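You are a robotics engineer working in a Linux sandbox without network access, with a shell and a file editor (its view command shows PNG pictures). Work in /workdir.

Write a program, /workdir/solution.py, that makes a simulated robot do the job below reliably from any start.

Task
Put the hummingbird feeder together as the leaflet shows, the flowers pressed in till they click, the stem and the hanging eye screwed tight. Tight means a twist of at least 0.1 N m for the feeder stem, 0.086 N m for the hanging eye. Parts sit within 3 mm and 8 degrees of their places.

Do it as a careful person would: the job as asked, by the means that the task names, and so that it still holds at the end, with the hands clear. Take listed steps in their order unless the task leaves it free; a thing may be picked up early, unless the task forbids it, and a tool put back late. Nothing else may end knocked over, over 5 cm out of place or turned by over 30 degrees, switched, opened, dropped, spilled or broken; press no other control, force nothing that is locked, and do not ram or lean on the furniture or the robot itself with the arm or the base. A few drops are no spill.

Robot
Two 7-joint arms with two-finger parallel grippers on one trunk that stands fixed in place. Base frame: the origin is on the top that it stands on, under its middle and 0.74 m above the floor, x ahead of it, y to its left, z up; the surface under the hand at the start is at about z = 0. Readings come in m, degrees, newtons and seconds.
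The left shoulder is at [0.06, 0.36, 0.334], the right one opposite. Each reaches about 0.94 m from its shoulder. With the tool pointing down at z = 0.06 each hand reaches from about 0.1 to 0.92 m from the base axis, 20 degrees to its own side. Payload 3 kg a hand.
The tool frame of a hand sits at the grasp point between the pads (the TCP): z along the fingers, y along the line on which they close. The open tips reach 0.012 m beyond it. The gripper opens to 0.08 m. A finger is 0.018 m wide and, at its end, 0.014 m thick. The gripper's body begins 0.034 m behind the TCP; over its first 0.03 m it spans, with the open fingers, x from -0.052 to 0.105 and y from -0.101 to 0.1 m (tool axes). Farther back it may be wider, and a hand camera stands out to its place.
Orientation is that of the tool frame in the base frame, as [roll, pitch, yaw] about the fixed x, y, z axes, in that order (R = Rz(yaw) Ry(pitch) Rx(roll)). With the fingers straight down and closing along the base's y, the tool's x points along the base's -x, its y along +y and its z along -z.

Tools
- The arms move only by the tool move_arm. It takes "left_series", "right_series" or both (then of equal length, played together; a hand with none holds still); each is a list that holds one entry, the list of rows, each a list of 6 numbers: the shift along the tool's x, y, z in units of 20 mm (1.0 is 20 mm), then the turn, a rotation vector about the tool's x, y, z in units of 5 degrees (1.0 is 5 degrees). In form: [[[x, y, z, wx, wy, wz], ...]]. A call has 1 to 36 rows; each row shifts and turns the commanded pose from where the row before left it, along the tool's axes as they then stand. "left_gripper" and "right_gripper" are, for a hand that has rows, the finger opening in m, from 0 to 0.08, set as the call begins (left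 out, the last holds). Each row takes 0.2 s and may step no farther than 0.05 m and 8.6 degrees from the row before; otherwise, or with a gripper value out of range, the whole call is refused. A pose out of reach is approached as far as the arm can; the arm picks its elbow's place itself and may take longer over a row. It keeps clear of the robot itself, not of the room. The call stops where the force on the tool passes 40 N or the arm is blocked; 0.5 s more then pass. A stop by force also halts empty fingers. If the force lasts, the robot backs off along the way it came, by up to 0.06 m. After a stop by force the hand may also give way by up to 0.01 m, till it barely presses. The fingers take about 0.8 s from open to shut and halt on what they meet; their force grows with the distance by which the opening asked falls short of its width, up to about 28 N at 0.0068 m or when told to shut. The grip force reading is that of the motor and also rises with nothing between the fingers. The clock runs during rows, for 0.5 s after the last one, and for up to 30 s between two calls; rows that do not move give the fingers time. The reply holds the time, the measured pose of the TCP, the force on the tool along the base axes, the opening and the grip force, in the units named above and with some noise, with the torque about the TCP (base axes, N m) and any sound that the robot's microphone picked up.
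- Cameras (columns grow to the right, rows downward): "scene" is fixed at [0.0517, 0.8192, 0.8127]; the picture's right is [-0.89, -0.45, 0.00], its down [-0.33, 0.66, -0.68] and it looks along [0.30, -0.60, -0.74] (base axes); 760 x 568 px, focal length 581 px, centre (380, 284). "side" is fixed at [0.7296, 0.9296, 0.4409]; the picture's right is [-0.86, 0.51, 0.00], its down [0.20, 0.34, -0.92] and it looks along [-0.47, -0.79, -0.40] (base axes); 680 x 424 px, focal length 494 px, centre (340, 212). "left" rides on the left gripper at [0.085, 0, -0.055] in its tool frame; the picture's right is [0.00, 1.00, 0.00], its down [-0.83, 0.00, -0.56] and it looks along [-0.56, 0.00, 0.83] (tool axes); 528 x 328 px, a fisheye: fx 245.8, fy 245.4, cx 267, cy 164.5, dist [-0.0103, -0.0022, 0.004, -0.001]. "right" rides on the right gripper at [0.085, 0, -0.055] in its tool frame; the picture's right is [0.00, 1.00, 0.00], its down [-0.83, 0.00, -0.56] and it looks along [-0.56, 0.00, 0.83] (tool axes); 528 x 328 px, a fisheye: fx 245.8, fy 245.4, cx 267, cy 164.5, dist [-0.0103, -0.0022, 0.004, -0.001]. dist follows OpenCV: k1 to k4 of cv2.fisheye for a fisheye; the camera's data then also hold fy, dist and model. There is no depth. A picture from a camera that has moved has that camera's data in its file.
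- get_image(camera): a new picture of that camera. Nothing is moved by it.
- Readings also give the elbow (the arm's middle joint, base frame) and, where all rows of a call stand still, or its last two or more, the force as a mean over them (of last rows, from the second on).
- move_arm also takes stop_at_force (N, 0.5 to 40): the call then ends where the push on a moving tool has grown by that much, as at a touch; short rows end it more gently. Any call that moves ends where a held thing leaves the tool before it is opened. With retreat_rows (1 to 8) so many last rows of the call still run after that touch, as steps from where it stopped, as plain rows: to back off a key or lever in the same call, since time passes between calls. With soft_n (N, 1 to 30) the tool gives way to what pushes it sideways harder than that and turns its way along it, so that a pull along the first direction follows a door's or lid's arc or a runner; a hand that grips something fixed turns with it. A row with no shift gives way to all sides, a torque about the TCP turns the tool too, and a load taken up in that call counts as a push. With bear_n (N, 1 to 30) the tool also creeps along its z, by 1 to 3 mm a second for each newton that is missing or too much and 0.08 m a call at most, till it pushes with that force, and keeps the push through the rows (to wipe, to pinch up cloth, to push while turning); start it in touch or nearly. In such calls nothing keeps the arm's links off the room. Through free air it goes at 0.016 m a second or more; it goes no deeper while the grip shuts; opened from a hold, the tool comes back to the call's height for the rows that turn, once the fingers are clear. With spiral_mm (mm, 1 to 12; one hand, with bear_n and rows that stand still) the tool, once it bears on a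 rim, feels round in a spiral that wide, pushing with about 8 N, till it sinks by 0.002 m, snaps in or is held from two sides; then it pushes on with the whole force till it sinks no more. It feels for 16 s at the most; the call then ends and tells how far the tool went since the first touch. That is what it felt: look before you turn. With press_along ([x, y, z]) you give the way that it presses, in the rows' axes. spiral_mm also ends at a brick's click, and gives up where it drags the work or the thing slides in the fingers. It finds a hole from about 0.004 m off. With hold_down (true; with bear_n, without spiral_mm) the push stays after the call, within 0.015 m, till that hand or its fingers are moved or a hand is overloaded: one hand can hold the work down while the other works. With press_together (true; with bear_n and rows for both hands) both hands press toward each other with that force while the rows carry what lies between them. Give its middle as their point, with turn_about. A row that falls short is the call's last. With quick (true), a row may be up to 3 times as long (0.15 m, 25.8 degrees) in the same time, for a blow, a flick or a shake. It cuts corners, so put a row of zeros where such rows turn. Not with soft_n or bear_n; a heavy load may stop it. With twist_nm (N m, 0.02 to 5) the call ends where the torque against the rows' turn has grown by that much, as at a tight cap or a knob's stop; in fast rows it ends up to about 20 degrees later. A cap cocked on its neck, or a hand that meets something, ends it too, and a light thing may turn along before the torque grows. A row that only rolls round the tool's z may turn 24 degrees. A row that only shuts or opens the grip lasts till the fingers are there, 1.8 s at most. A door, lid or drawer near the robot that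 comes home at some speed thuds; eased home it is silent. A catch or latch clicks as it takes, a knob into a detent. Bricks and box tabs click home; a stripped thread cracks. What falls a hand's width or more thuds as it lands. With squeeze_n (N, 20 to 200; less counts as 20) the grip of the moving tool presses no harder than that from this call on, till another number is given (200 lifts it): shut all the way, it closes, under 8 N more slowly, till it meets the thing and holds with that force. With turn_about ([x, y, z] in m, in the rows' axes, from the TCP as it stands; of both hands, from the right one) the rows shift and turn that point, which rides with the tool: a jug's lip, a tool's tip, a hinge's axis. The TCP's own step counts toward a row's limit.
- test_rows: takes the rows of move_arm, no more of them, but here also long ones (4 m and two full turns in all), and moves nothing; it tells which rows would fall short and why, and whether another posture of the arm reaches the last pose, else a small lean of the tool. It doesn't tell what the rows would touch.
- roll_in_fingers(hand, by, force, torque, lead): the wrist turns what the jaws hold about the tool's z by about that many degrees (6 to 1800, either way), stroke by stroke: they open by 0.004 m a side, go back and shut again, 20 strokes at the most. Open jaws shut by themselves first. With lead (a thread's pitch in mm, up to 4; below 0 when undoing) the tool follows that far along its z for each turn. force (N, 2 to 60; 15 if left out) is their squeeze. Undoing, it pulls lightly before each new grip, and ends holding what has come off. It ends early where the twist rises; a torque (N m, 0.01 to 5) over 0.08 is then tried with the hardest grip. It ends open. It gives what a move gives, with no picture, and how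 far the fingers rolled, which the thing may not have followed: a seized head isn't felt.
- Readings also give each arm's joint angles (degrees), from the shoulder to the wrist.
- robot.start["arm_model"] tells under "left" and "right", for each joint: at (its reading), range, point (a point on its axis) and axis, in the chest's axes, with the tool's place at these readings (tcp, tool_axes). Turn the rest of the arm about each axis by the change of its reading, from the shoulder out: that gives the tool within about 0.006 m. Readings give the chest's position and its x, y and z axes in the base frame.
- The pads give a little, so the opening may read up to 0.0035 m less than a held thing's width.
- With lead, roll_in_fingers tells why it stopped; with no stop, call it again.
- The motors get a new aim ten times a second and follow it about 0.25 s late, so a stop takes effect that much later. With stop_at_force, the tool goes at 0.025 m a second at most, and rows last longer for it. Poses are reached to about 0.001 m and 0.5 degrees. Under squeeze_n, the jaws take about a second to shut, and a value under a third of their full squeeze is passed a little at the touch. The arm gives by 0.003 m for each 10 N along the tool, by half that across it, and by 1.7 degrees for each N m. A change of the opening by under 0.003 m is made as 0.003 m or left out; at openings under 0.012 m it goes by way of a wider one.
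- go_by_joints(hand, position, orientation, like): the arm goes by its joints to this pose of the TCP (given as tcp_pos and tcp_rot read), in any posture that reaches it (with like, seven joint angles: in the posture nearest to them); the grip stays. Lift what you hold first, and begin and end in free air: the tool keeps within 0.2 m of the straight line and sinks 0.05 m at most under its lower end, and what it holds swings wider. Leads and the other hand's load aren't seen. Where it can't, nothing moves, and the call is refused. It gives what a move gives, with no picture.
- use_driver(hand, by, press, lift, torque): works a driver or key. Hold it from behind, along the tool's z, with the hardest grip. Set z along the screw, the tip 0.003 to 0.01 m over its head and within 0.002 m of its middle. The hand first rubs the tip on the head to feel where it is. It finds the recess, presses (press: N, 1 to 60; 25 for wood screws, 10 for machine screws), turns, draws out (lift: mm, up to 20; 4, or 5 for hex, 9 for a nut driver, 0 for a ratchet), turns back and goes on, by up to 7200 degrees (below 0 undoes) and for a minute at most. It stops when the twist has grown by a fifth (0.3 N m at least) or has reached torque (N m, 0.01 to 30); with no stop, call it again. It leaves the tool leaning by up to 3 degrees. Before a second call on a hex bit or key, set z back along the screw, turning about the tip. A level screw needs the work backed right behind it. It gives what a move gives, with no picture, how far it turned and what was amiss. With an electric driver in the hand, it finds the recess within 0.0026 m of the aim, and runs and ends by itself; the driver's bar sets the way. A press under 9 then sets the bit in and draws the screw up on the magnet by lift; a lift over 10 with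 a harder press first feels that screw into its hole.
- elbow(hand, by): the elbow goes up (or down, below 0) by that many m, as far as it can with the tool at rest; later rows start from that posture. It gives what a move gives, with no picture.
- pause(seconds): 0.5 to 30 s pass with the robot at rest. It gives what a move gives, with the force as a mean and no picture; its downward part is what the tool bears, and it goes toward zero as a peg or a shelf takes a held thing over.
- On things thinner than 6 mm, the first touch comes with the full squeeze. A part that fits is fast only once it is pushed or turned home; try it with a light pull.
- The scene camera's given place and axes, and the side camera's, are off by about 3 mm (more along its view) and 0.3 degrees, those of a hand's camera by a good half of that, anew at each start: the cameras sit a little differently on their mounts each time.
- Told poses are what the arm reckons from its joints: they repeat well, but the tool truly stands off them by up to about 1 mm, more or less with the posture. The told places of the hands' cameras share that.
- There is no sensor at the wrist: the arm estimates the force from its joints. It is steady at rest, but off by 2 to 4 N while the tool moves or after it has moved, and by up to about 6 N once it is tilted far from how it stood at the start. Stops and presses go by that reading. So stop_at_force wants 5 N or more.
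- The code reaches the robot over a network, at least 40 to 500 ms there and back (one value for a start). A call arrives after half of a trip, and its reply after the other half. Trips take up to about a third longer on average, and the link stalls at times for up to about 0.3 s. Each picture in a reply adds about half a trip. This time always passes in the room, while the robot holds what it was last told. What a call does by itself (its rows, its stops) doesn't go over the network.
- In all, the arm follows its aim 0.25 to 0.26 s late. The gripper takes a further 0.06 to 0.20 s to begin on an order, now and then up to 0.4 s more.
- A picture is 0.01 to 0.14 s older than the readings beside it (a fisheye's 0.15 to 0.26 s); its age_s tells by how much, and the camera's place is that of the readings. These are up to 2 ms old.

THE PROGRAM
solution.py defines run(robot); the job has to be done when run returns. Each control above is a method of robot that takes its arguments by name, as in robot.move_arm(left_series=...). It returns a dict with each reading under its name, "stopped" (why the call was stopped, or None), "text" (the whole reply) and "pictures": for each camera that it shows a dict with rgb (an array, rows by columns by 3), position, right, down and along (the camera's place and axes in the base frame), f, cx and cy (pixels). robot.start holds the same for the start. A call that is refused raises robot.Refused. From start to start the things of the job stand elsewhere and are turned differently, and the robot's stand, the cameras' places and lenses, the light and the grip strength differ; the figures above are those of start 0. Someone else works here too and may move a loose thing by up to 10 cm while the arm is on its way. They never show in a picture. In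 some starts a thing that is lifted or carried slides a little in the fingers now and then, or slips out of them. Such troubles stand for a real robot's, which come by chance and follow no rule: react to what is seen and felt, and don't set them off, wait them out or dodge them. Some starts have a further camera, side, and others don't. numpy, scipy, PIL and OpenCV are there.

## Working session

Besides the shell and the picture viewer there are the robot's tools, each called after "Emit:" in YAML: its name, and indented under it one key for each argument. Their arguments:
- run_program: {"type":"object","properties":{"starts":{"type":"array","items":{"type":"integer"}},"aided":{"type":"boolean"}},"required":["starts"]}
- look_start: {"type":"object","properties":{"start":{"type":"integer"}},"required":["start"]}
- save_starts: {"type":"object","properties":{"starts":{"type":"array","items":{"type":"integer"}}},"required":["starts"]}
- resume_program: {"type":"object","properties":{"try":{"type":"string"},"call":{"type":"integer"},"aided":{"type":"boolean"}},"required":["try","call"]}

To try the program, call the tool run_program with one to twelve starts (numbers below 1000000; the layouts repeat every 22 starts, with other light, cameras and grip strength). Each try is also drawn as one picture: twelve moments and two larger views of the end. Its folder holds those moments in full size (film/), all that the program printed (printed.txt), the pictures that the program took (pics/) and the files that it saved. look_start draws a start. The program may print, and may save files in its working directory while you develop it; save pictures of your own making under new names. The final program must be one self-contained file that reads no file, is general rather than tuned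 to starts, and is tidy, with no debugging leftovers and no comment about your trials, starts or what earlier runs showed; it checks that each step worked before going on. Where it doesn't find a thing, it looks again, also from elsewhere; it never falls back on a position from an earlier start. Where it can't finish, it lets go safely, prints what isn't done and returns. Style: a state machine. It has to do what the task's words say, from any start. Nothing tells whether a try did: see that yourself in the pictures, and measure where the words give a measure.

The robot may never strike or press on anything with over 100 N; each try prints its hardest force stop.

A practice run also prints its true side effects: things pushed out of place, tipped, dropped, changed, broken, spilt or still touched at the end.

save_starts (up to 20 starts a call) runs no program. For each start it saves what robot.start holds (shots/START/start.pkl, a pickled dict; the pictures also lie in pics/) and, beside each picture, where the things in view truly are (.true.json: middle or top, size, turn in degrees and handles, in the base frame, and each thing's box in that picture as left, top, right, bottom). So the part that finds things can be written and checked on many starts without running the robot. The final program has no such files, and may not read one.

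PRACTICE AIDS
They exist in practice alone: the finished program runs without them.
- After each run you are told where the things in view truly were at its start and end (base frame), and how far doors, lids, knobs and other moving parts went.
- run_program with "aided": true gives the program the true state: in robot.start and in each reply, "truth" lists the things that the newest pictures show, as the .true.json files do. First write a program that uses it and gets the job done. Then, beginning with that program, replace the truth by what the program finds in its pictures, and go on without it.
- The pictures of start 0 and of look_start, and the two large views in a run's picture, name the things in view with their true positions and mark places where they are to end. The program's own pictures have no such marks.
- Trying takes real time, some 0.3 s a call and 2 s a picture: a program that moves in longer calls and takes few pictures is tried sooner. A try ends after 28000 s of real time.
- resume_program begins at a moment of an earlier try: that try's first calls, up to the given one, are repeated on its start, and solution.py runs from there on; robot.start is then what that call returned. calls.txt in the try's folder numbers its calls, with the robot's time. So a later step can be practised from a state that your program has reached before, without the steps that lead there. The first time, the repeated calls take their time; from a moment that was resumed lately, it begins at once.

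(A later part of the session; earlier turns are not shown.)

Emit:
run_program:
  starts: [1,4,6,12]
  aided: true

```text
start 1: the program ran to its end; ended at 1411 s after 969 calls; force stops 5, the hardest at 86 N; side effects: none; picture: runs/027_start1/film.png
truly, at the start (base frame, m): feeder basin middle [0.218, 0.169, 0.032], turned 160.0 degrees; feeder cover middle [0.262, 0.422, 0.011], turned -103.0 degrees; perch middle [0.136, -0.143, 0.009], turned 68.0 degrees; perch middle [0.415, 0.073, 0.009], turned -25.0 degrees; perch middle [0.529, -0.064, 0.009], turned -34.0 degrees; perch middle [0.474, -0.225, 0.009], turned -43.0 degrees; rain guard middle [0.46, 0.408, 0.024], turned -94.0 degrees; bead middle [0.63, 0.6, 0.009], turned -91.0 degrees; ant moat middle [0.261, 0.612, 0.015], turned 23.0 degrees; feeding flower middle [0.477, 0.18, 0.012], turned 70.0 degrees; feeding flower middle [0.332, 0.002, 0.012], turned 172.0 degrees; feeding flower middle [0.167, -0.036, 0.012], turned -15.0 degrees; feeding flower middle [0.188, -0.291, 0.012], turned -136.0 degrees; feeder stem middle [0.408, -0.118, 0.081], turned -90.0 degrees; hanging eye middle [0.452, 0.529, 0.012], turned -127.0 degrees; leaflet middle [0.667, 0.103, 0.133], turned -93.0 degrees
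truly, at the end (base frame, m): feeder basin middle [0.217, 0.166, 0.032], turned 160.0 degrees; feeder cover middle [0.218, 0.165, 0.045], turned -109.0 degrees; perch middle [0.315, 0.131, 0.028], turned -20.0 degrees; perch middle [0.182, 0.068, 0.028], turned -110.0 degrees; perch middle [0.252, 0.263, 0.028], turned 70.0 degrees; perch middle [0.12, 0.201, 0.028], turned 160.0 degrees; rain guard middle [0.46, 0.408, 0.024], turned -94.0 degrees; bead middle [0.63, 0.6, 0.009], turned -91.0 degrees; ant moat middle [0.261, 0.612, 0.015], turned 23.0 degrees; feeding flower middle [0.235, 0.215, 0.044], turned 100.0 degrees; feeding flower middle [0.267, 0.148, 0.044], turned 132.0 degrees; feeding flower middle [0.2, 0.115, 0.044], turned -42.0 degrees; feeding flower middle [0.188, -0.291, 0.012], turned -136.0 degrees; feeder stem middle [0.408, -0.118, 0.081], turned -90.0 degrees; hanging eye middle [0.452, 0.529, 0.012], turned -127.0 degrees
Not done: 1 x feeding flower
Not done: 1 x feeder stem
Not done: 1 x rain guard
Not done: 1 x bead
Not done: 1 x ant moat
Not done: 1 x hanging eye
The last setback: Non-positive determinant (left-handed or null coordinate frame) in rotation matrix 0: [[ 1.44e+30  1.48e+30 -3.21e+33]
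 [-1.21e+30 -1.25e+30  2.71e+33]
 [-2.93e+33 -3.01e+33  6.53e+36]].
seated 8 t 1411 cpu 166 ['427 fetch: the fingers met something at the feeding flower', '477 fetch: the fingers met something at the feeding flower', '527 fetch: the fingers met something at the feeding flower', '577 fetch: the fingers met something at the feeding flower', '617 fetch: there is no room to take the feeding flower'] 18

start 4: the program ran to its end; ended at 1858 s after 1161 calls; force stops 0; side effects: none; picture: runs/027_start4/film.png
truly, at the start (base frame, m): feeder basin middle [0.34, 0.201, 0.032], turned -91.0 degrees; feeder cover middle [0.114, 0.521, 0.011], turned -167.0 degrees; perch middle [0.515, -0.002, 0.009], turned 67.0 degrees; perch middle [0.376, -0.284, 0.009], turned 108.0 degrees; perch middle [0.542, -0.219, 0.009], turned -48.0 degrees; perch middle [0.192, -0.082, 0.009], turned 88.0 degrees; rain guard middle [0.404, 0.436, 0.024], turned -15.0 degrees; bead middle [0.177, 0.648, 0.009], turned -60.0 degrees; ant moat middle [0.351, 0.674, 0.015], turned 59.0 degrees; feeding flower middle [0.195, -0.19, 0.012], turned -155.0 degrees; feeding flower middle [0.296, 0.054, 0.012], turned -153.0 degrees; feeding flower middle [0.413, 0.057, 0.012], turned -141.0 degrees; feeding flower middle [0.483, -0.111, 0.012], turned -125.0 degrees; feeder stem middle [0.408, -0.068, 0.081], turned -90.0 degrees; hanging eye middle [0.484, 0.57, 0.012], turned -27.0 degrees; leaflet middle [0.675, 0.182, 0.133], turned -92.0 degrees
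truly, at the end (base frame, m): feeder basin middle [0.337, 0.199, 0.032], turned -91.0 degrees; feeder cover middle [0.336, 0.199, 0.045], turned 89.0 degrees; perch middle [0.44, 0.198, 0.028], turned -2.0 degrees; perch middle [0.338, 0.302, 0.028], turned 90.0 degrees; perch middle [0.233, 0.2, 0.028], turned -180.0 degrees; perch middle [0.335, 0.096, 0.028], turned -91.0 degrees; rain guard middle [0.404, 0.436, 0.024], turned -15.0 degrees; bead middle [0.177, 0.648, 0.009], turned -60.0 degrees; ant moat middle [0.351, 0.674, 0.015], turned 59.0 degrees; feeding flower middle [0.337, 0.252, 0.044], turned -41.0 degrees; feeding flower middle [0.335, 0.146, 0.044], turned -160.0 degrees; feeding flower middle [0.389, 0.198, 0.044], turned 169.0 degrees; feeding flower middle [0.283, 0.2, 0.044], turned 68.0 degrees; feeder stem middle [0.337, 0.199, 0.135], turned -176.0 degrees; hanging eye middle [0.484, 0.57, 0.012], turned -27.0 degrees; short herb box middle [0.407, -0.887, 0.086], turned -90.0 degrees
Not done: 1 x feeder stem
Not done: 1 x rain guard
Not done: 1 x bead
Not done: 1 x ant moat
Not done: 1 x hanging eye
The last setback: Non-positive determinant (left-handed or null coordinate frame) in rotation matrix 0: [[  0.    -0.    -0.21]
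 [ -0.     0.     0.18]
 [ -0.21   0.18 464.6 ]].
seated 10 t 1857 cpu 112 ['380 align: the left arm has no way for its next move', '382 survey: the arms find no place to look from', '473 screw: the feeder cannot be made out', '502 survey: the feeder cannot be made out', '528 survey: the feeder cannot be made out'] 28

start 6: the program ran to its end; ended at 1451 s after 964 calls; force stops 10, the hardest at 123 N; side effects: hb flower is still touched; picture: runs/027_start6/film.png
truly, at the start (base frame, m): feeder basin middle [0.292, 0.135, 0.032], turned 106.0 degrees; feeder cover middle [0.475, 0.651, 0.011], turned 29.0 degrees; perch middle [0.491, 0.127, 0.009], turned 127.0 degrees; perch middle [0.528, -0.177, 0.009], turned -3.0 degrees; perch middle [0.097, -0.208, 0.009], turned 57.0 degrees; perch middle [0.369, -0.29, 0.025], turned 78.0 degrees; rain guard middle [0.385, 0.403, 0.024], turned -69.0 degrees; bead middle [0.689, 0.419, 0.009], turned 174.0 degrees; ant moat middle [0.21, 0.561, 0.015], turned 123.0 degrees; feeding flower middle [0.177, -0.191, 0.012], turned 57.0 degrees; feeding flower middle [0.212, -0.077, 0.012], turned 99.0 degrees; feeding flower middle [0.166, -0.074, 0.012], turned 86.0 degrees; feeding flower middle [0.217, -0.117, 0.012], turned -42.0 degrees; feeder stem middle [0.408, -0.118, 0.081], turned -90.0 degrees; hanging eye middle [0.493, 0.273, 0.012], turned 70.0 degrees; leaflet middle [0.657, 0.072, 0.133], turned -87.0 degrees
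truly, at the end (base frame, m): feeder basin middle [0.302, 0.137, 0.032], turned 104.0 degrees; feeder cover middle [0.302, 0.136, 0.045], turned -76.0 degrees; perch middle [0.402, 0.163, 0.028], turned 14.0 degrees; perch middle [0.327, 0.036, 0.028], turned -76.0 degrees; perch middle [0.201, 0.111, 0.028], turned -166.0 degrees; perch middle [0.275, 0.237, 0.028], turned 104.0 degrees; rain guard middle [0.385, 0.403, 0.024], turned -69.0 degrees; bead middle [0.689, 0.419, 0.009], turned 174.0 degrees; ant moat middle [0.21, 0.561, 0.015], turned 123.0 degrees; feeding flower middle [0.177, -0.191, 0.012], turned 57.0 degrees; feeding flower middle [0.315, 0.085, 0.044], turned -91.0 degrees; feeding flower middle [0.352, 0.578, 0.358], turned 148.0 degrees; feeding flower middle [0.217, -0.117, 0.012], turned -42.0 degrees; feeder stem middle [0.408, -0.118, 0.081], turned -90.0 degrees; hanging eye middle [0.493, 0.273, 0.012], turned 70.0 degrees; drying block middle [0.335, -0.155, 0.013], turned -90.0 degrees
solution.py:567: RuntimeWarning: invalid value encountered in divide
  normal /= scale[:, None]
Not done: 3 x feeding flower
Not done: 1 x feeder stem
Not done: 1 x rain guard
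Not done: 1 x bead
Not done: 1 x ant moat
Not done: 1 x hanging eye
The last setback: Non-positive determinant (left-handed or null coordinate frame) in rotation matrix 0: [[0. 0. 0.]
 [0. 0. 0.]
 [0. 0. 0.]].
seated 6 t 1450 cpu 98 ['150 inspect: the left arm has no way for its next move', '173 inspect: the left arm has no way for its next move', '315 hand_over: the left arm has no way for its next move', '422 insert: the feeding flower does not go into its place', '515 insert: the feeding flower does not go into its place'] 33

start 12: the program ran to its end; ended at 1279 s after 700 calls; force stops 0; side effects: none; picture: runs/027_start12/film.png
truly, at the start (base frame, m): feeder basin middle [0.353, -0.25, 0.032], turned -2.0 degrees; feeder cover middle [0.213, -0.01, 0.011], turned 29.0 degrees; perch middle [0.466, -0.508, 0.014], turned 101.0 degrees; perch middle [0.295, -0.709, 0.009], turned -135.0 degrees; perch middle [0.119, -0.461, 0.009], turned 75.0 degrees; perch middle [0.185, -0.377, 0.009], turned -54.0 degrees; rain guard middle [0.448, 0.003, 0.024], turned -87.0 degrees; bead middle [0.471, 0.235, 0.009], turned 145.0 degrees; ant moat middle [0.31, 0.169, 0.015], turned -127.0 degrees; feeding flower middle [0.361, -0.112, 0.012], turned -118.0 degrees; feeding flower middle [0.502, -0.465, 0.012], turned 73.0 degrees; feeding flower middle [0.223, -0.545, 0.014], turned -122.0 degrees; feeding flower middle [0.172, -0.636, 0.012], turned -114.0 degrees; feeder stem middle [0.408, -0.468, 0.081], turned -90.0 degrees; hanging eye middle [0.422, 0.177, 0.012], turned -166.0 degrees; leaflet middle [0.657, -0.205, 0.133], turned -89.0 degrees
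truly, at the end (base frame, m): feeder basin middle [0.353, -0.251, 0.032], turned -3.0 degrees; feeder cover middle [0.213, -0.01, 0.011], turned 29.0 degrees; perch middle [0.456, -0.255, 0.028], turned -3.0 degrees; perch middle [0.348, -0.354, 0.028], turned -92.0 degrees; perch middle [0.119, -0.461, 0.009], turned 75.0 degrees; perch middle [0.185, -0.377, 0.009], turned -54.0 degrees; rain guard middle [0.448, 0.003, 0.024], turned -87.0 degrees; bead middle [0.471, 0.235, 0.009], turned 145.0 degrees; ant moat middle [0.31, 0.169, 0.015], turned -127.0 degrees; feeding flower middle [0.361, -0.112, 0.012], turned -118.0 degrees; feeding flower middle [0.502, -0.465, 0.012], turned 73.0 degrees; feeding flower middle [0.223, -0.545, 0.014], turned -122.0 degrees; feeding flower middle [0.172, -0.636, 0.012], turned -114.0 degrees; feeder stem middle [0.408, -0.468, 0.081], turned -90.0 degrees; hanging eye middle [0.422, 0.177, 0.012], turned -166.0 degrees; drying block middle [0.335, -0.505, 0.013], turned -90.0 degrees
Not done: 2 x perch
Not done: 1 x feeder cover
Not done: 4 x feeding flower
Not done: 1 x feeder stem
Not done: 1 x rain guard
Not done: 1 x bead
Not done: 1 x ant moat
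Not done: 1 x hanging eye
The last setback: there is no room to take the perch
seated 2 t 1279 cpu 157 ['43 fetch: the fingers met something at the perch', '174 inspect: the right arm has no way for its next move', '256 fetch: the fingers met something at the perch', '292 fetch: there is no room to take the perch', '335 fetch: the fingers met something at the perch'] 14
```

```bash
cd /workdir; grep -v "  fit" runs/027_start1/log.txt | cut -c1-200 | sed -n '28,75p'; grep -n "stopped\|STOP" runs/027_start1/moves.txt | grep -v "changed by as muc" | cut -c1-250 | head
```

```text
[178 241s] INSPECT -> FETCH ('perch', array([ 0.47, -0.22,  0.01]), 'tilt 35') cpu 1
[187 251s] FETCH -> ALIGN right cpu 0
[197 264s] ALIGN -> INSERT  cpu 1
[198 266s] INSERT -> RELEASE  cpu 0
[201 269s] RELEASE -> CHECK  cpu 0
[203 270s] CHECK -> CHOOSE  cpu 0
[203 270s] CHOOSE -> INSPECT  cpu 0
[210 284s] INSPECT -> FETCH ('feeder cover', array([0.26, 0.42, 0.01]), 'tilt 0') cpu 1
[219 294s] FETCH -> ALIGN right cpu 2
[230 307s] ALIGN -> INSERT  cpu 1
[231 310s] INSERT -> RELEASE  cpu 0
[234 313s] RELEASE -> CHECK  cpu 0
[237 314s] CHECK -> CHOOSE  cpu 0
[237 314s] CHOOSE -> INSPECT  cpu 0
[247 330s] INSPECT -> FETCH ('feeding flower', array([0.33, 0.  , 0.01]), 'tilt 0') cpu 2
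[256 344s] FETCH -> ALIGN right cpu 2
[268 359s] ALIGN -> INSERT  cpu 1
[284 386s] INSERT -> RELEASE  cpu 0
[287 389s] RELEASE -> CHECK  cpu 0
[290 390s] CHECK -> CHOOSE  cpu 0
[290 390s] CHOOSE -> INSPECT  cpu 0
[297 404s] INSPECT -> FETCH ('feeding flower', array([ 0.17, -0.04,  0.01]), 'tilt 0') cpu 2
[310 426s] FETCH -> ALIGN left cpu 2
[324 440s] ALIGN -> INSERT  cpu 1
[356 494s] INSERT -> RELEASE  cpu 0
[359 498s] RELEASE -> CHECK  cpu 0
[362 499s] CHECK -> CHOOSE  cpu 0
[362 499s] CHOOSE -> INSPECT  cpu 0
[372 514s] INSPECT -> FETCH ('feeding flower', array([0.48, 0.18, 0.01]), 'tilt 0') cpu 2
[384 532s] FETCH -> ALIGN right cpu 1
[395 545s] ALIGN -> INSERT  cpu 2
[397 549s] INSERT -> RELEASE  cpu 0
[400 552s] RELEASE -> CHECK  cpu 0
[403 554s] CHECK -> CHOOSE  cpu 0
[403 554s] CHOOSE -> INSPECT  cpu 0
[405 558s] REFUSED go_by_joints was refused: it found no way there; nothing moved right [ 36.8  -1.4  14.  154.  -47.3  93.5  -1.6] [  8.  14.  15. 160. -72. 130.  35.]
[412 570s] INSPECT -> CHOOSE ('hanging eye', array([0.46, 0.53, 0.01]), 'tilt 93') cpu 2
[412 570s] CHOOSE -> INSPECT  cpu 0
[421 586s] INSPECT -> FETCH ('feeding flower', array([ 0.19, -0.29,  0.01]), 'tilt 0') cpu 2
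[427 598s] FETCH SETBACK the fingers met something at the feeding flower 
[431 603s] RECOVER -> SURVEY  cpu 0
[455 635s]   survey [(' guard', 459, 407), ('r stem', 406, -119), ('flower', 186, -291), ('flower', 455, 525), ('bead', 630, 598), ('t moat', 259, 611)]
[455 635s] SURVEY -> CHOOSE  cpu 7
[455 635s] CHOOSE -> INSPECT  cpu 0
[462 652s] INSPECT -> CHOOSE ('hanging eye', array([0.46, 0.53, 0.01]), 'tilt 92') cpu 2
[462 652s] CHOOSE -> INSPECT  cpu 0
[471 669s] INSPECT -> FETCH ('feeding flower', array([ 0.19, -0.29,  0.01]), 'tilt 0') cpu 2
[477 681s] FETCH SETBACK the fingers met something at the feeding flower 
346:329 move_arm left {} [199.1 119.8  65.8] F [ 0.6  0.8 -1.3] M [-0.02 -0.04  0.11] gap 12.6 28.9 stopped in row 2 (left hand): the force on the tool passed its limit a {'stops so far': '1, the hardest at 53 N', 'stopped in row 2 (left hand)': 'the
354:334 move_arm left {} [199.8 118.8  65.5] F [ 1.4  2.1 -0.2] M [-0.13  0.11 -0.08] gap 12.6 28.8 stopped in row 2 (left hand): the force on the tool passed its limit a {'stops so far': '2, the hardest at 60 N', 'stopped in row 2 (left hand)': 'the
362:339 move_arm left {} [200.6 117.9  65.6] F [1.2 2.5 2.8] M [-0.17  0.03  0.09] gap 12.6 28.4 stopped in row 2 (left hand): the force on the tool passed its limit a {'stops so far': '3, the hardest at 86 N', 'stopped in row 2 (left hand)': 'the fo
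379:349 move_arm left {} [197.9 118.2  64.9] F [0.9 1.7 2.4] M [-0.35  0.11  0.05] gap 12.6 29.3 stopped in row 2 (left hand): the force on the tool passed its limit a {'stops so far': '4, the hardest at 86 N', 'stopped in row 2 (left hand)': 'the fo
387:354 move_arm left {} [198.6 117.1  65.1] F [-0.2  1.6  3.2] M [-0.24  0.09  0.21] gap 12.6 28.8 stopped in row 2 (left hand): the force on the tool passed its limit a {'stops so far': '5, the hardest at 86 N', 'stopped in row 2 (left hand)': 'the
```

```bash
cd /workdir; cat src/e_room.py src/f_plan.py
```

```text
# --------------------------------------------------------------------------------------------
# The room: what stands where, and how much space the robot has
# --------------------------------------------------------------------------------------------

WIDE_OPEN = 0.08
HORIZON = 0.05

FOOT = Shape("pale", [Solid([(x, s * y, z) for s in (-1, 1) for x, y, z in (
    (72, 30, 0), (50, 62, 0), (0, 85, 0), (-110, 97, 0), (-155, 70, 0), (-155, 70, 15),
    (-110, 97, 15), (-110, 60, 85), (72, 25, 60), (40, 60, 60), (0, 75, 60), (55, 22, 142),
    (22, 55, 142), (-22, 55, 142), (-55, 22, 142))])], spacing=50)
MAST = Shape("dark", [lathe([(52, 0), (52, 48)], 12), box((-90, 55), (-35, 35), (48, 105)),
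                      Solid(np.concatenate([circle(20, 100, 8), circle(20, 900, 8, (-148, 0))]))],
             spacing=50)
FIXTURES = [(MAST, np.eye(4)), *((FOOT, shift(SHOULDER[0], y)) for y in (-0.36, 0.36))]

# Balls (x, y, z, radius in mm) that cover each link of the right arm, in the link's frame.
LINK_BALLS = [
    [(0, 0, -170, 60), (0, 0, -120, 62), (0, -30, -55, 62), (0, -70, 0, 62), (0, -20, 0, 62)],
    [(0, 0, 30, 62), (0, 0, 70, 62), (0, -60, 30, 60), (0, -120, 0, 62), (0, -170, 0, 62)],
    [(0, 0, -100, 62), (20, 10, -50, 58), (82, 60, 0, 56), (82, 20, 0, 56)],
    [(0, 0, 20, 56), (0, 0, 60, 56), (-45, 30, 30, 56), (-82, 60, 0, 58), (-82, 100, 0, 60)],
    [(0, 0, -220, 60), (0, 50, -180, 50), (0, 80, -140, 36), (0, 85, -105, 36), (0, 88, -65, 38),
     (0, 72, 0, 58), (0, 45, 0, 58)],
    [(0, 0, 0, 52), (45, 0, 0, 50), (88, 30, 0, 52), (88, -10, 0, 50)],
    [(0, 0, 70, 50), (0, 58, 82, 32), (0, -58, 82, 32)]]
BALL_LINK = np.repeat(np.arange(7), [len(balls) for balls in LINK_BALLS])
ARM_BALLS = {"right": np.concatenate(LINK_BALLS) * MM}
ARM_BALLS["left"] = ARM_BALLS["right"] @ MIRROR

PALM_BODY = Shape("pale", [Solid([(s * x, t * y, z) for s in (-1, 1) for t in (-1, 1) for x, y, z in
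                                  ((20, 98, -34), (23, 102, -40), (31, 102, -100))])], spacing=50)
PALM = Shape("pale", [
    *PALM_BODY.solids, box((-54, -25), (-17, 17), (-82, -44)), box((75, 112), (-17, 17), (-85, -47)),
    Solid([(x, y, z) for y in (-8, 8) for x, z in ((28, -98), (28, -80), (80, -78), (80, -60))]),
    lathe([(45, -150), (45, -100)], 12)], spacing=9)
PALM_BALLS = np.array([*((0, y, -54, 28) for y in range(-80, 81, 20)),
                       *((0, y, -78, 36) for y in range(-72, 73, 24)),
                       (-38, 0, -63, 28), (93, 0, -66, 30), (52, 0, -80, 17)]) * MM
FINGER = Shape("dark", [
    box((-9, 9), (0, 14), (-7, 12)),
    Solid([(x, y, z) for x in (-10, 10) for y, z in ((3, -7), (16, -7), (3, -34), (27, -34))])],
    spacing=3.5)
FINGER_SHADOW = Shape("dark", [Solid([(x, y, z) for x in (-11, 12) for y, z in (
    (-0.3, -36), (-0.3, 12.5), (15, 12.5), (29, -36))])], spacing=50)
FINGER_BALLS = np.array([(0, 7, 2, 14), (0, 13, -20, 18)]) * MM


def finger_poses(opening):
    return [turn(2, a) @ shift(y=opening / 2) for a in (0, 180)]


def hand_shapes(T, opening):
    return [(PALM, T), *((FINGER, T @ F) for F in finger_poses(opening))]


def as_balls(points, radius):
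    return np.column_stack([points, np.full(len(points), radius)])


def carried(T, balls):
    """The balls where this pose, or each of a stack of poses, puts them."""
    centres = apply(T, balls[:, :3])
    return np.concatenate([centres, np.broadcast_to(balls[:, 3:], centres.shape[:-1] + (1,))], -1)


@lru_cache
def hand_skin(opening):
    """Points all over the hand; those of the palm carry a margin."""
    return np.concatenate([as_balls(PALM.cloud, 3 * MM),
                           *(as_balls(apply(F, FINGER.cloud), 0) for F in finger_poses(opening))])


def robot_balls(hand, joints, opening, load=None):
    """The balls of the arm, and those of the hand with its load (shape, pose in the tool)."""
    frames = link_frames(hand, joints)
    arm = [carried(frames[..., link, :, :], ARM_BALLS[hand][BALL_LINK == link])
           for link in range(7)]
    balls = [PALM_BALLS, *(carried(F, FINGER_BALLS) for F in finger_poses(opening))]
    if load:
        balls.append(as_balls(apply(load[1], thinned(load[0].cloud, 0.02)), 8 * MM))
    return np.concatenate(arm, axis=-2), carried(frames[..., 7, :, :], np.concatenate(balls))


def ball_gap(a, b):
    """The least gap between two sets of balls."""
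    square_sum = (np.sum(a[..., :3] ** 2, axis=-1)[..., :, None]
                  + np.sum(b[..., :3] ** 2, axis=-1)[..., None, :])
    apart = np.sqrt(np.maximum(square_sum - 2 * a[..., :3] @ np.swapaxes(b[..., :3], -1, -2), 0))
    return (apart - a[..., :, None, 3] - b[..., None, :, 3]).min(axis=(-1, -2))


def shape_gap(balls, obstacles):
    """The least gap between the balls and any of the (shape, pose) pairs, up to the horizon."""
    centres, radii = balls[..., :3].reshape(-1, 3), balls[..., 3].reshape(-1)
    gap = np.full(len(radii), HORIZON)
    low, high = centres.min(axis=0), centres.max(axis=0)
    reach = HORIZON + radii.max()
    for shape, T in obstacles:
        corners = apply(T, shape.corners)
        start, end = corners.min(axis=0) - reach, corners.max(axis=0) + reach
        if (start < high).all() and (end > low).all():
            near = np.flatnonzero(((centres > start) & (centres < end)).all(axis=1))
            if len(near):
                gap[near] = np.minimum(
                    gap[near], shape.distance(apply(inv(T), centres[near])) - radii[near])
    return gap.reshape(balls.shape[:-1]).min(axis=-1)


class Space:
    """The obstacles that one arm has to keep clear of."""

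    def __init__(self, hand, obstacles, wall, other_arm, other_hand):
        self.hand, self.obstacles, self.wall = hand, list(obstacles), wall
        self.other_arm, self.other_hand = other_arm, list(other_hand)

    def room_gap(self, balls, more=()):
        level = np.minimum(balls[..., 2], self.wall - balls[..., 0]) - balls[..., 3]
        return np.minimum(level.min(axis=-1),
                          shape_gap(balls, FIXTURES + self.obstacles + self.other_hand + list(more)))

    def hand_gap(self, poses, opening, more=()):
        """The space round the hand itself, to about a millimetre."""
        return self.room_gap(carried(np.asarray(poses), hand_skin(opening)), more)

    def arm_gap(self, joints, opening, load=None, whole=True):
        """The space round the arm, roughly; unless whole, the hand may come close to things."""
        arm, hand = robot_balls(self.hand, joints, opening, load)
        moving, wrist = arm[..., BALL_LINK >= 2, :], arm[..., BALL_LINK >= 5, :]
        both = np.concatenate([moving, hand], axis=-2)
        return np.min([self.room_gap(both) if whole else self.room_gap(moving) - 0.01,
                       ball_gap(both, self.other_arm) - 0.01,
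                       ball_gap(hand, arm[..., BALL_LINK <= 4, :]),
                       ball_gap(wrist, arm[..., BALL_LINK <= 1, :])], axis=0)

    def crowding(self, joints):
        """A cost for postures that bring the arm near the other one."""
        arm, hand = robot_balls(self.hand, joints, WIDE_OPEN)
        return 12 * np.maximum(0.12 - ball_gap(np.concatenate([arm, hand], axis=-2),
                                               self.other_arm), 0)


# --------------------------------------------------------------------------------------------
# Postures and ways
# --------------------------------------------------------------------------------------------

TRAVEL_GAP = 0.02


def between(A, B, step=0.02, turn_step=8.0):
    """The poses along the straight way from A to B, without A."""
    distance, degrees = gap_between(A, B)
    count = int(max(distance / step, degrees / turn_step)) + 1
    return [blend(A, B, k / count) for k in range(1, count + 1)]


def posture_cost(joints):
    """Low for postures that are far from the joints' limits and from a flip of the wrist."""
    return (0.002 * np.maximum(25 - joint_margin(joints), 0) ** 2
            + 0.003 * np.maximum(20 - joints[..., 5], 0) ** 2
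            + 0.006 * np.abs(joints[..., 2]) + 0.003 * np.abs(joints[..., 4])
            + 0.02 * np.maximum(np.abs(joints[..., 4]) - 100, 0)
            + 0.01 * np.maximum(np.abs(joints[..., 0]) - 90, 0))


class Reach:
    """The posture in which the arm starts on a straight way, and what it costs."""

    def __init__(self, joints, cost):
        self.joints, self.cost = joints, cost


def find_reach(space, now, start, ends, opening, load=None, extra_cost=None, least=0.004):
    """A posture at the start pose, in free air, from which the tool can go straight through the
    end poses. None if there is none."""
    options = postures(space.hand, start)
    if not len(options):
        return None
    cost = posture_cost(options) + 0.003 * np.abs(options - now).max(axis=1)
    if extra_cost:
        cost += extra_cost(options)
    order = np.argsort(cost)[:60]
    options, cost = options[order], cost[order]
    gap = space.arm_gap(options, opening, load)
    crowding = space.crowding(np.linspace(options, (options + now) / 2, 3)).max(axis=0)
    cost += np.where(gap > least, 20 * np.maximum(0.03 - gap, 0) + crowding, np.inf)
    poses = [T for A, B in zip([start] + ends, ends) for T in between(A, B, 0.03, 15)]
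    for _ in range(4):
        best = np.argmin(cost)
        if np.isinf(cost[best]):
            break
        if not poses:
            return Reach(options[best], cost[best])
        track = follow(space.hand, options[best], poses)
        if track is not None and space.arm_gap(track, opening, whole=False).min() > 0.004:
            return Reach(options[best], cost[best] + posture_cost(track).max())
        cost[np.abs(options - options[best]).max(axis=1) < 15] = np.inf
    return None


def find_route(space, start, goal, opening, load=None, refused=()):
    """Postures that lead from start to goal in free air, the goal last, without the legs that
    the robot has refused. None if there are none."""
    hand, random = space.hand, np.random.default_rng(0)
    ends = np.array([start, goal])
    end_gaps = space.arm_gap(ends, opening, load)

    def free(a, b):
        count = int(np.abs(b - a).max() / 2.5) + 2
        steps = np.linspace(a, b, count)
        near = np.abs(steps[:, None] - ends).max(axis=2)
        needed = np.minimum(TRAVEL_GAP, (end_gaps - 0.003 + 0.001 * near).min(axis=1))
        return not is_refused(a, b) and all(
            (space.arm_gap(steps[k::4], opening, load) > needed[k::4]).all()
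            for k in (2, 0, 1, 3) if k < count)

    def is_refused(a, b):
        return any(np.abs(leg - pair).max() < 15 for leg in refused for pair in ([a, b], [b, a]))

    def raised(joints):
        T = tool_pose(hand, joints)
        track = follow(hand, joints, [moved(T, UP * z) for z in np.arange(0.03, 0.31, 0.03)])
        return [] if track is None else [q for q in track[2::3] if elbow_is_up(q)]

    if free(start, goal):
        return [goal]
    trees = [[[end]] + [[end, q] for q in raised(end) if free(end, q)] for end in ends]
    pairs = sorted(((a, b) for a in trees[0] for b in trees[1]), key=lambda p: len(p[0] + p[1]))
    way = next((a + b[::-1] for a, b in pairs if free(a[-1], b[-1])), None)
    for attempt in range(300):
        if way:
            break
        side = attempt % 2
        aim = np.clip((start + goal) / 2 + random.normal(0, 25 + attempt / 6, 7),
                      JOINT_RANGE[:, 0] + 10, JOINT_RANGE[:, 1] - 10)
        branch = min(trees[side], key=lambda path: np.linalg.norm(path[-1] - aim))
        aim = branch[-1] + (aim - branch[-1]) * min(1, 40 / np.abs(aim - branch[-1]).max())
        if elbow_is_up(aim) and aim[5] > 0 and free(branch[-1], aim):
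            trees[side].append(branch + [aim])
            other = min(trees[1 - side], key=lambda path: np.linalg.norm(path[-1] - aim))
            if free(aim, other[-1]):
                way = (branch + [aim] + other[::-1])[::1 - 2 * side]
    if not way:
        return None
    route, at = [], 0
    while at < len(way) - 1:
        at = next((k for k in range(len(way) - 1, at + 1, -1) if free(way[at], way[k])), at + 1)
        route.append(way[at])
    return route


def short_legs(hand, start, goal):
    """Cuts a move of the joints into legs on which the tool strays little from a straight line."""
    points = tool_pose(hand, np.linspace(start, goal, 11))[:, :3, 3]
    stray = np.linalg.norm(points - np.linspace(points[0], points[-1], 11), axis=1).max()
    if stray < 0.12 and min(points[0, 2], points[-1, 2]) - points[:, 2].min() < 0.03:
        return [goal]
    middle = (start + goal) / 2
    return short_legs(hand, start, middle) + short_legs(hand, middle, goal)


def viewing_pose(point, distance, yaw, slant):
    """The tool pose whose camera sees the point from that far, on a line that leans from the
    vertical by slant and runs along yaw. The tool stays nearer to upright than that line."""
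    off_centre = np.clip(0.5 * (slant - CAMERA_SLANT), -14, 14)
    R = turn(2, yaw) @ turn(1, CAMERA_SLANT + off_centre - slant) @ DOWN
    line = (turn(2, yaw) @ turn(1, -slant))[:3, 2]
    return moved(R, point + distance * line - apply(R, CAMERA_MOUNT[:3, 3]))


def find_view(space, now, point, choices, screens, penalty=None, extra_cost=None):
    """A posture from which the camera sees the point past the screens (shape, pose). The choices
    are (distance, slant, cost); penalty rates the camera's place."""
    options = []
    for distance, slant, cost in choices:
        for yaw in range(0, 360, 20):
            T = viewing_pose(point, distance, yaw, slant)
            eye = apply(T, CAMERA_MOUNT[:3, 3])
            options.append((cost + (penalty(eye) if penalty else 0), T, eye))
    best = None
    for cost, T, eye in sorted(options, key=lambda option: option[0]):
        if np.isinf(cost) or (best and cost + 0.3 > best.cost):
            break
        sight = as_balls(np.linspace(eye, point, 50), 0.0)
        clear = min(shape_gap(sight, FIXTURES + screens), ball_gap(sight, space.other_arm))
        if clear < 0 or space.room_gap(carried(T, PALM_BALLS)) < TRAVEL_GAP:
            continue
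        cost += 60 * max(0.012 - clear, 0)
        reach = find_reach(space, now, T, [], WIDE_OPEN, None, extra_cost, least=0.015)
        if reach and (best is None or reach.cost + cost < best.cost):
            best = Reach(reach.joints, reach.cost + cost)
    return best
```

```bash
cd /workdir; awk '$1>=322 && $1<=340 || /off aim/ && p; {p=($1>=322 && $1<=340)}' runs/027_start1/moves.txt | cut -c1-170 | head -50; grep "  fit" runs/027_start1/log.txt | awk -F'[[ ]' '$2>=300 && $2<=362' | cut -c1-260
```

```text
324 move_arm left {} [199.  120.2  72.2] F [ 1.2  2.1 -0.7] M [-0.32  0.03  0.04] gap 12.6 29.2  
      off aim [ 0.3  -0.34  0.22] [-0.09  0.18 -0.06]
325 move_arm left {'stop_at_force': 10} [198.8 120.6  67.3] F [1.5 0.9 0. ] M [-0.12 -0.15  0.25] gap 12.6 28.9 stopped in row 1 (left hand): the force on the tool change
326 move_arm left {'bear_n': 12, 'press_along': [-0.0941, 0.0504, 0.9943]} [199.  120.5  67. ] F [ 1.6  2.7 11.4] M [-0.09 -0.08  0.26] gap 12.6 28.7  
      off aim [ 0.2 -0.1 -0.3] [-0.2  0.  -0.1]
327 move_arm left {'bear_n': 20, 'press_along': [-0.0906, 0.0504, 0.9946]} [199.4 120.5  66.4] F [-0.4  4.4 19.7] M [-0.13 -0.04  0.2 ] gap 12.6 29.0  
      off aim [ 0.4  0.  -0.6] [0. 0. 0.]
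328 move_arm left {'bear_n': 30, 'press_along': [-0.0906, 0.0504, 0.9946]} [199.3 120.3  65.7] F [-1.7  6.6 29.6] M [-0.1   0.17  0.07] gap 12.6 29.6  
      off aim [-0.1 -0.2 -0.7] [0.   0.2  0.02]
329 move_arm left {} [199.1 119.8  65.8] F [ 0.6  0.8 -1.3] M [-0.02 -0.04  0.11] gap 12.6 28.9 stopped in row 2 (left hand): the force on the tool passed its limit a {'s
330 move_arm left {'stop_at_force': 10} [199.4 119.9  65.7] F [ 1.3  2.4 -1.2] M [-0.33  0.07  0.11] gap 12.6 29.2 stopped in row 1 (left hand): the force on the tool cha
331 move_arm left {'bear_n': 12, 'press_along': [-0.0941, 0.0504, 0.9943]} [199.4 119.8  65.6] F [ 0.3  6.1 12.2] M [-0.21  0.02  0.04] gap 12.6 29.0  {'stops so far': '1
      off aim [ 0.  -0.1 -0.1] [0. 0. 0.]
332 move_arm left {'bear_n': 20, 'press_along': [-0.0941, 0.0504, 0.9943]} [199.5 119.5  65.6] F [-1.5  7.4 19.1] M [-0.23  0.1   0.03] gap 12.6 28.9  {'stops so far': '1
      off aim [ 0.1 -0.3  0. ] [-0.1  0.   0. ]
333 move_arm left {'bear_n': 30, 'press_along': [-0.0924, 0.0504, 0.9944]} [199.7 119.3  65.6] F [-2.7 11.5 32.1] M [-0.2   0.18  0.02] gap 12.6 29.2  {'stops so far': '1
      off aim [ 0.2 -0.2  0. ] [0.   0.1  0.01]
334 move_arm left {} [199.8 118.8  65.5] F [ 1.4  2.1 -0.2] M [-0.13  0.11 -0.08] gap 12.6 28.8 stopped in row 2 (left hand): the force on the tool passed its limit a {'s
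335 move_arm left {'stop_at_force': 10} [199.9 118.7  65.7] F [ 0.4  0.7 -0.3] M [-0.05 -0.07  0.15] gap 12.6 29.5 stopped in row 1 (left hand): the force on the tool cha
336 move_arm left {'bear_n': 12, 'press_along': [-0.0941, 0.0504, 0.9943]} [200.  118.7  65.6] F [-0.5  4.9 12. ] M [-0.03 -0.08  0.07] gap 12.6 28.5  {'stops so far': '2
      off aim [ 0.1  0.  -0.1] [0. 0. 0.]
337 move_arm left {'bear_n': 20, 'press_along': [-0.0941, 0.0504, 0.9943]} [200.1 118.5  65.6] F [-2.1  6.8 19.8] M [-0.02 -0.04  0.08] gap 12.6 28.2  {'stops so far': '2
      off aim [ 0.1 -0.2  0. ] [0. 0. 0.]
338 move_arm left {'bear_n': 30, 'press_along': [-0.0941, 0.0504, 0.9943]} [200.2 118.4  65.6] F [-3.   6.4 26.6] M [-0.07 -0.05  0.07] gap 12.6 29.0  {'stops so far': '2
      off aim [ 0.1 -0.1  0. ] [-0.2  0.   0. ]
339 move_arm left {} [200.6 117.9  65.6] F [1.2 2.5 2.8] M [-0.17  0.03  0.09] gap 12.6 28.4 stopped in row 2 (left hand): the force on the tool passed its limit a {'stop
340 move_arm left {'stop_at_force': 10} [200.4 118.1  65.6] F [1.  0.7 0.8] M [-0.1   0.06  0.24] gap 12.6 29.2 stopped in row 1 (left hand): the force on the tool change
[304 420s]   fit | FLOWER d[-0.11  0.71  0.05] r[ 1.54  0.14 -0.12] sup[0.93 0.97 0.88] n[111 116 113]
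[310 426s]   fit | FLOWER d[0.4  0.63 1.48] r[-1.08 -3.2   2.62] sup[0.88] n[51]
[319 437s]   fit | FLOWER d[-0.18  0.15 -1.18] r[ 8.56 -0.68 -0.31] sup[0.78 0.29] n[47 19]
[319 437s]   fit | FLOWER d[-0.04 -0.59  0.27] r[-6.65  0.84 -0.06] sup[0.79 0.33] n[45 19] | COVER d[-0.19  0.26  0.48] r[ 0.28 -0.07  0.13] sup[0.86 0.84] n[211 232]
[323 439s]   fit | FLOWER d[ 0.11  0.29 -0.4 ] r[ 5.25 -0.65 -0.15] sup[0.76 0.28] n[45 15]
[323 439s]   fit | FLOWER d[ 0.02 -0.09 -0.09] r[-0.09 -0.18  0.11] sup[0.76 0.25] n[45 14] | COVER d[ 0.35 -0.21 -0.33] r[-0.    0.03 -0.  ] sup[0.81 0.86] n[162 221]
[362 499s]   fit | FLOWER d[ 0.08 -3.25  0.23] r[ 1.3  -0.15  0.41] sup[0.93 0.79] n[112  88] | COVER d[-2.13 -2.63  0.39] r[ 0.03 -0.02  2.19] sup[0.87 0.78] n[191 198]
```

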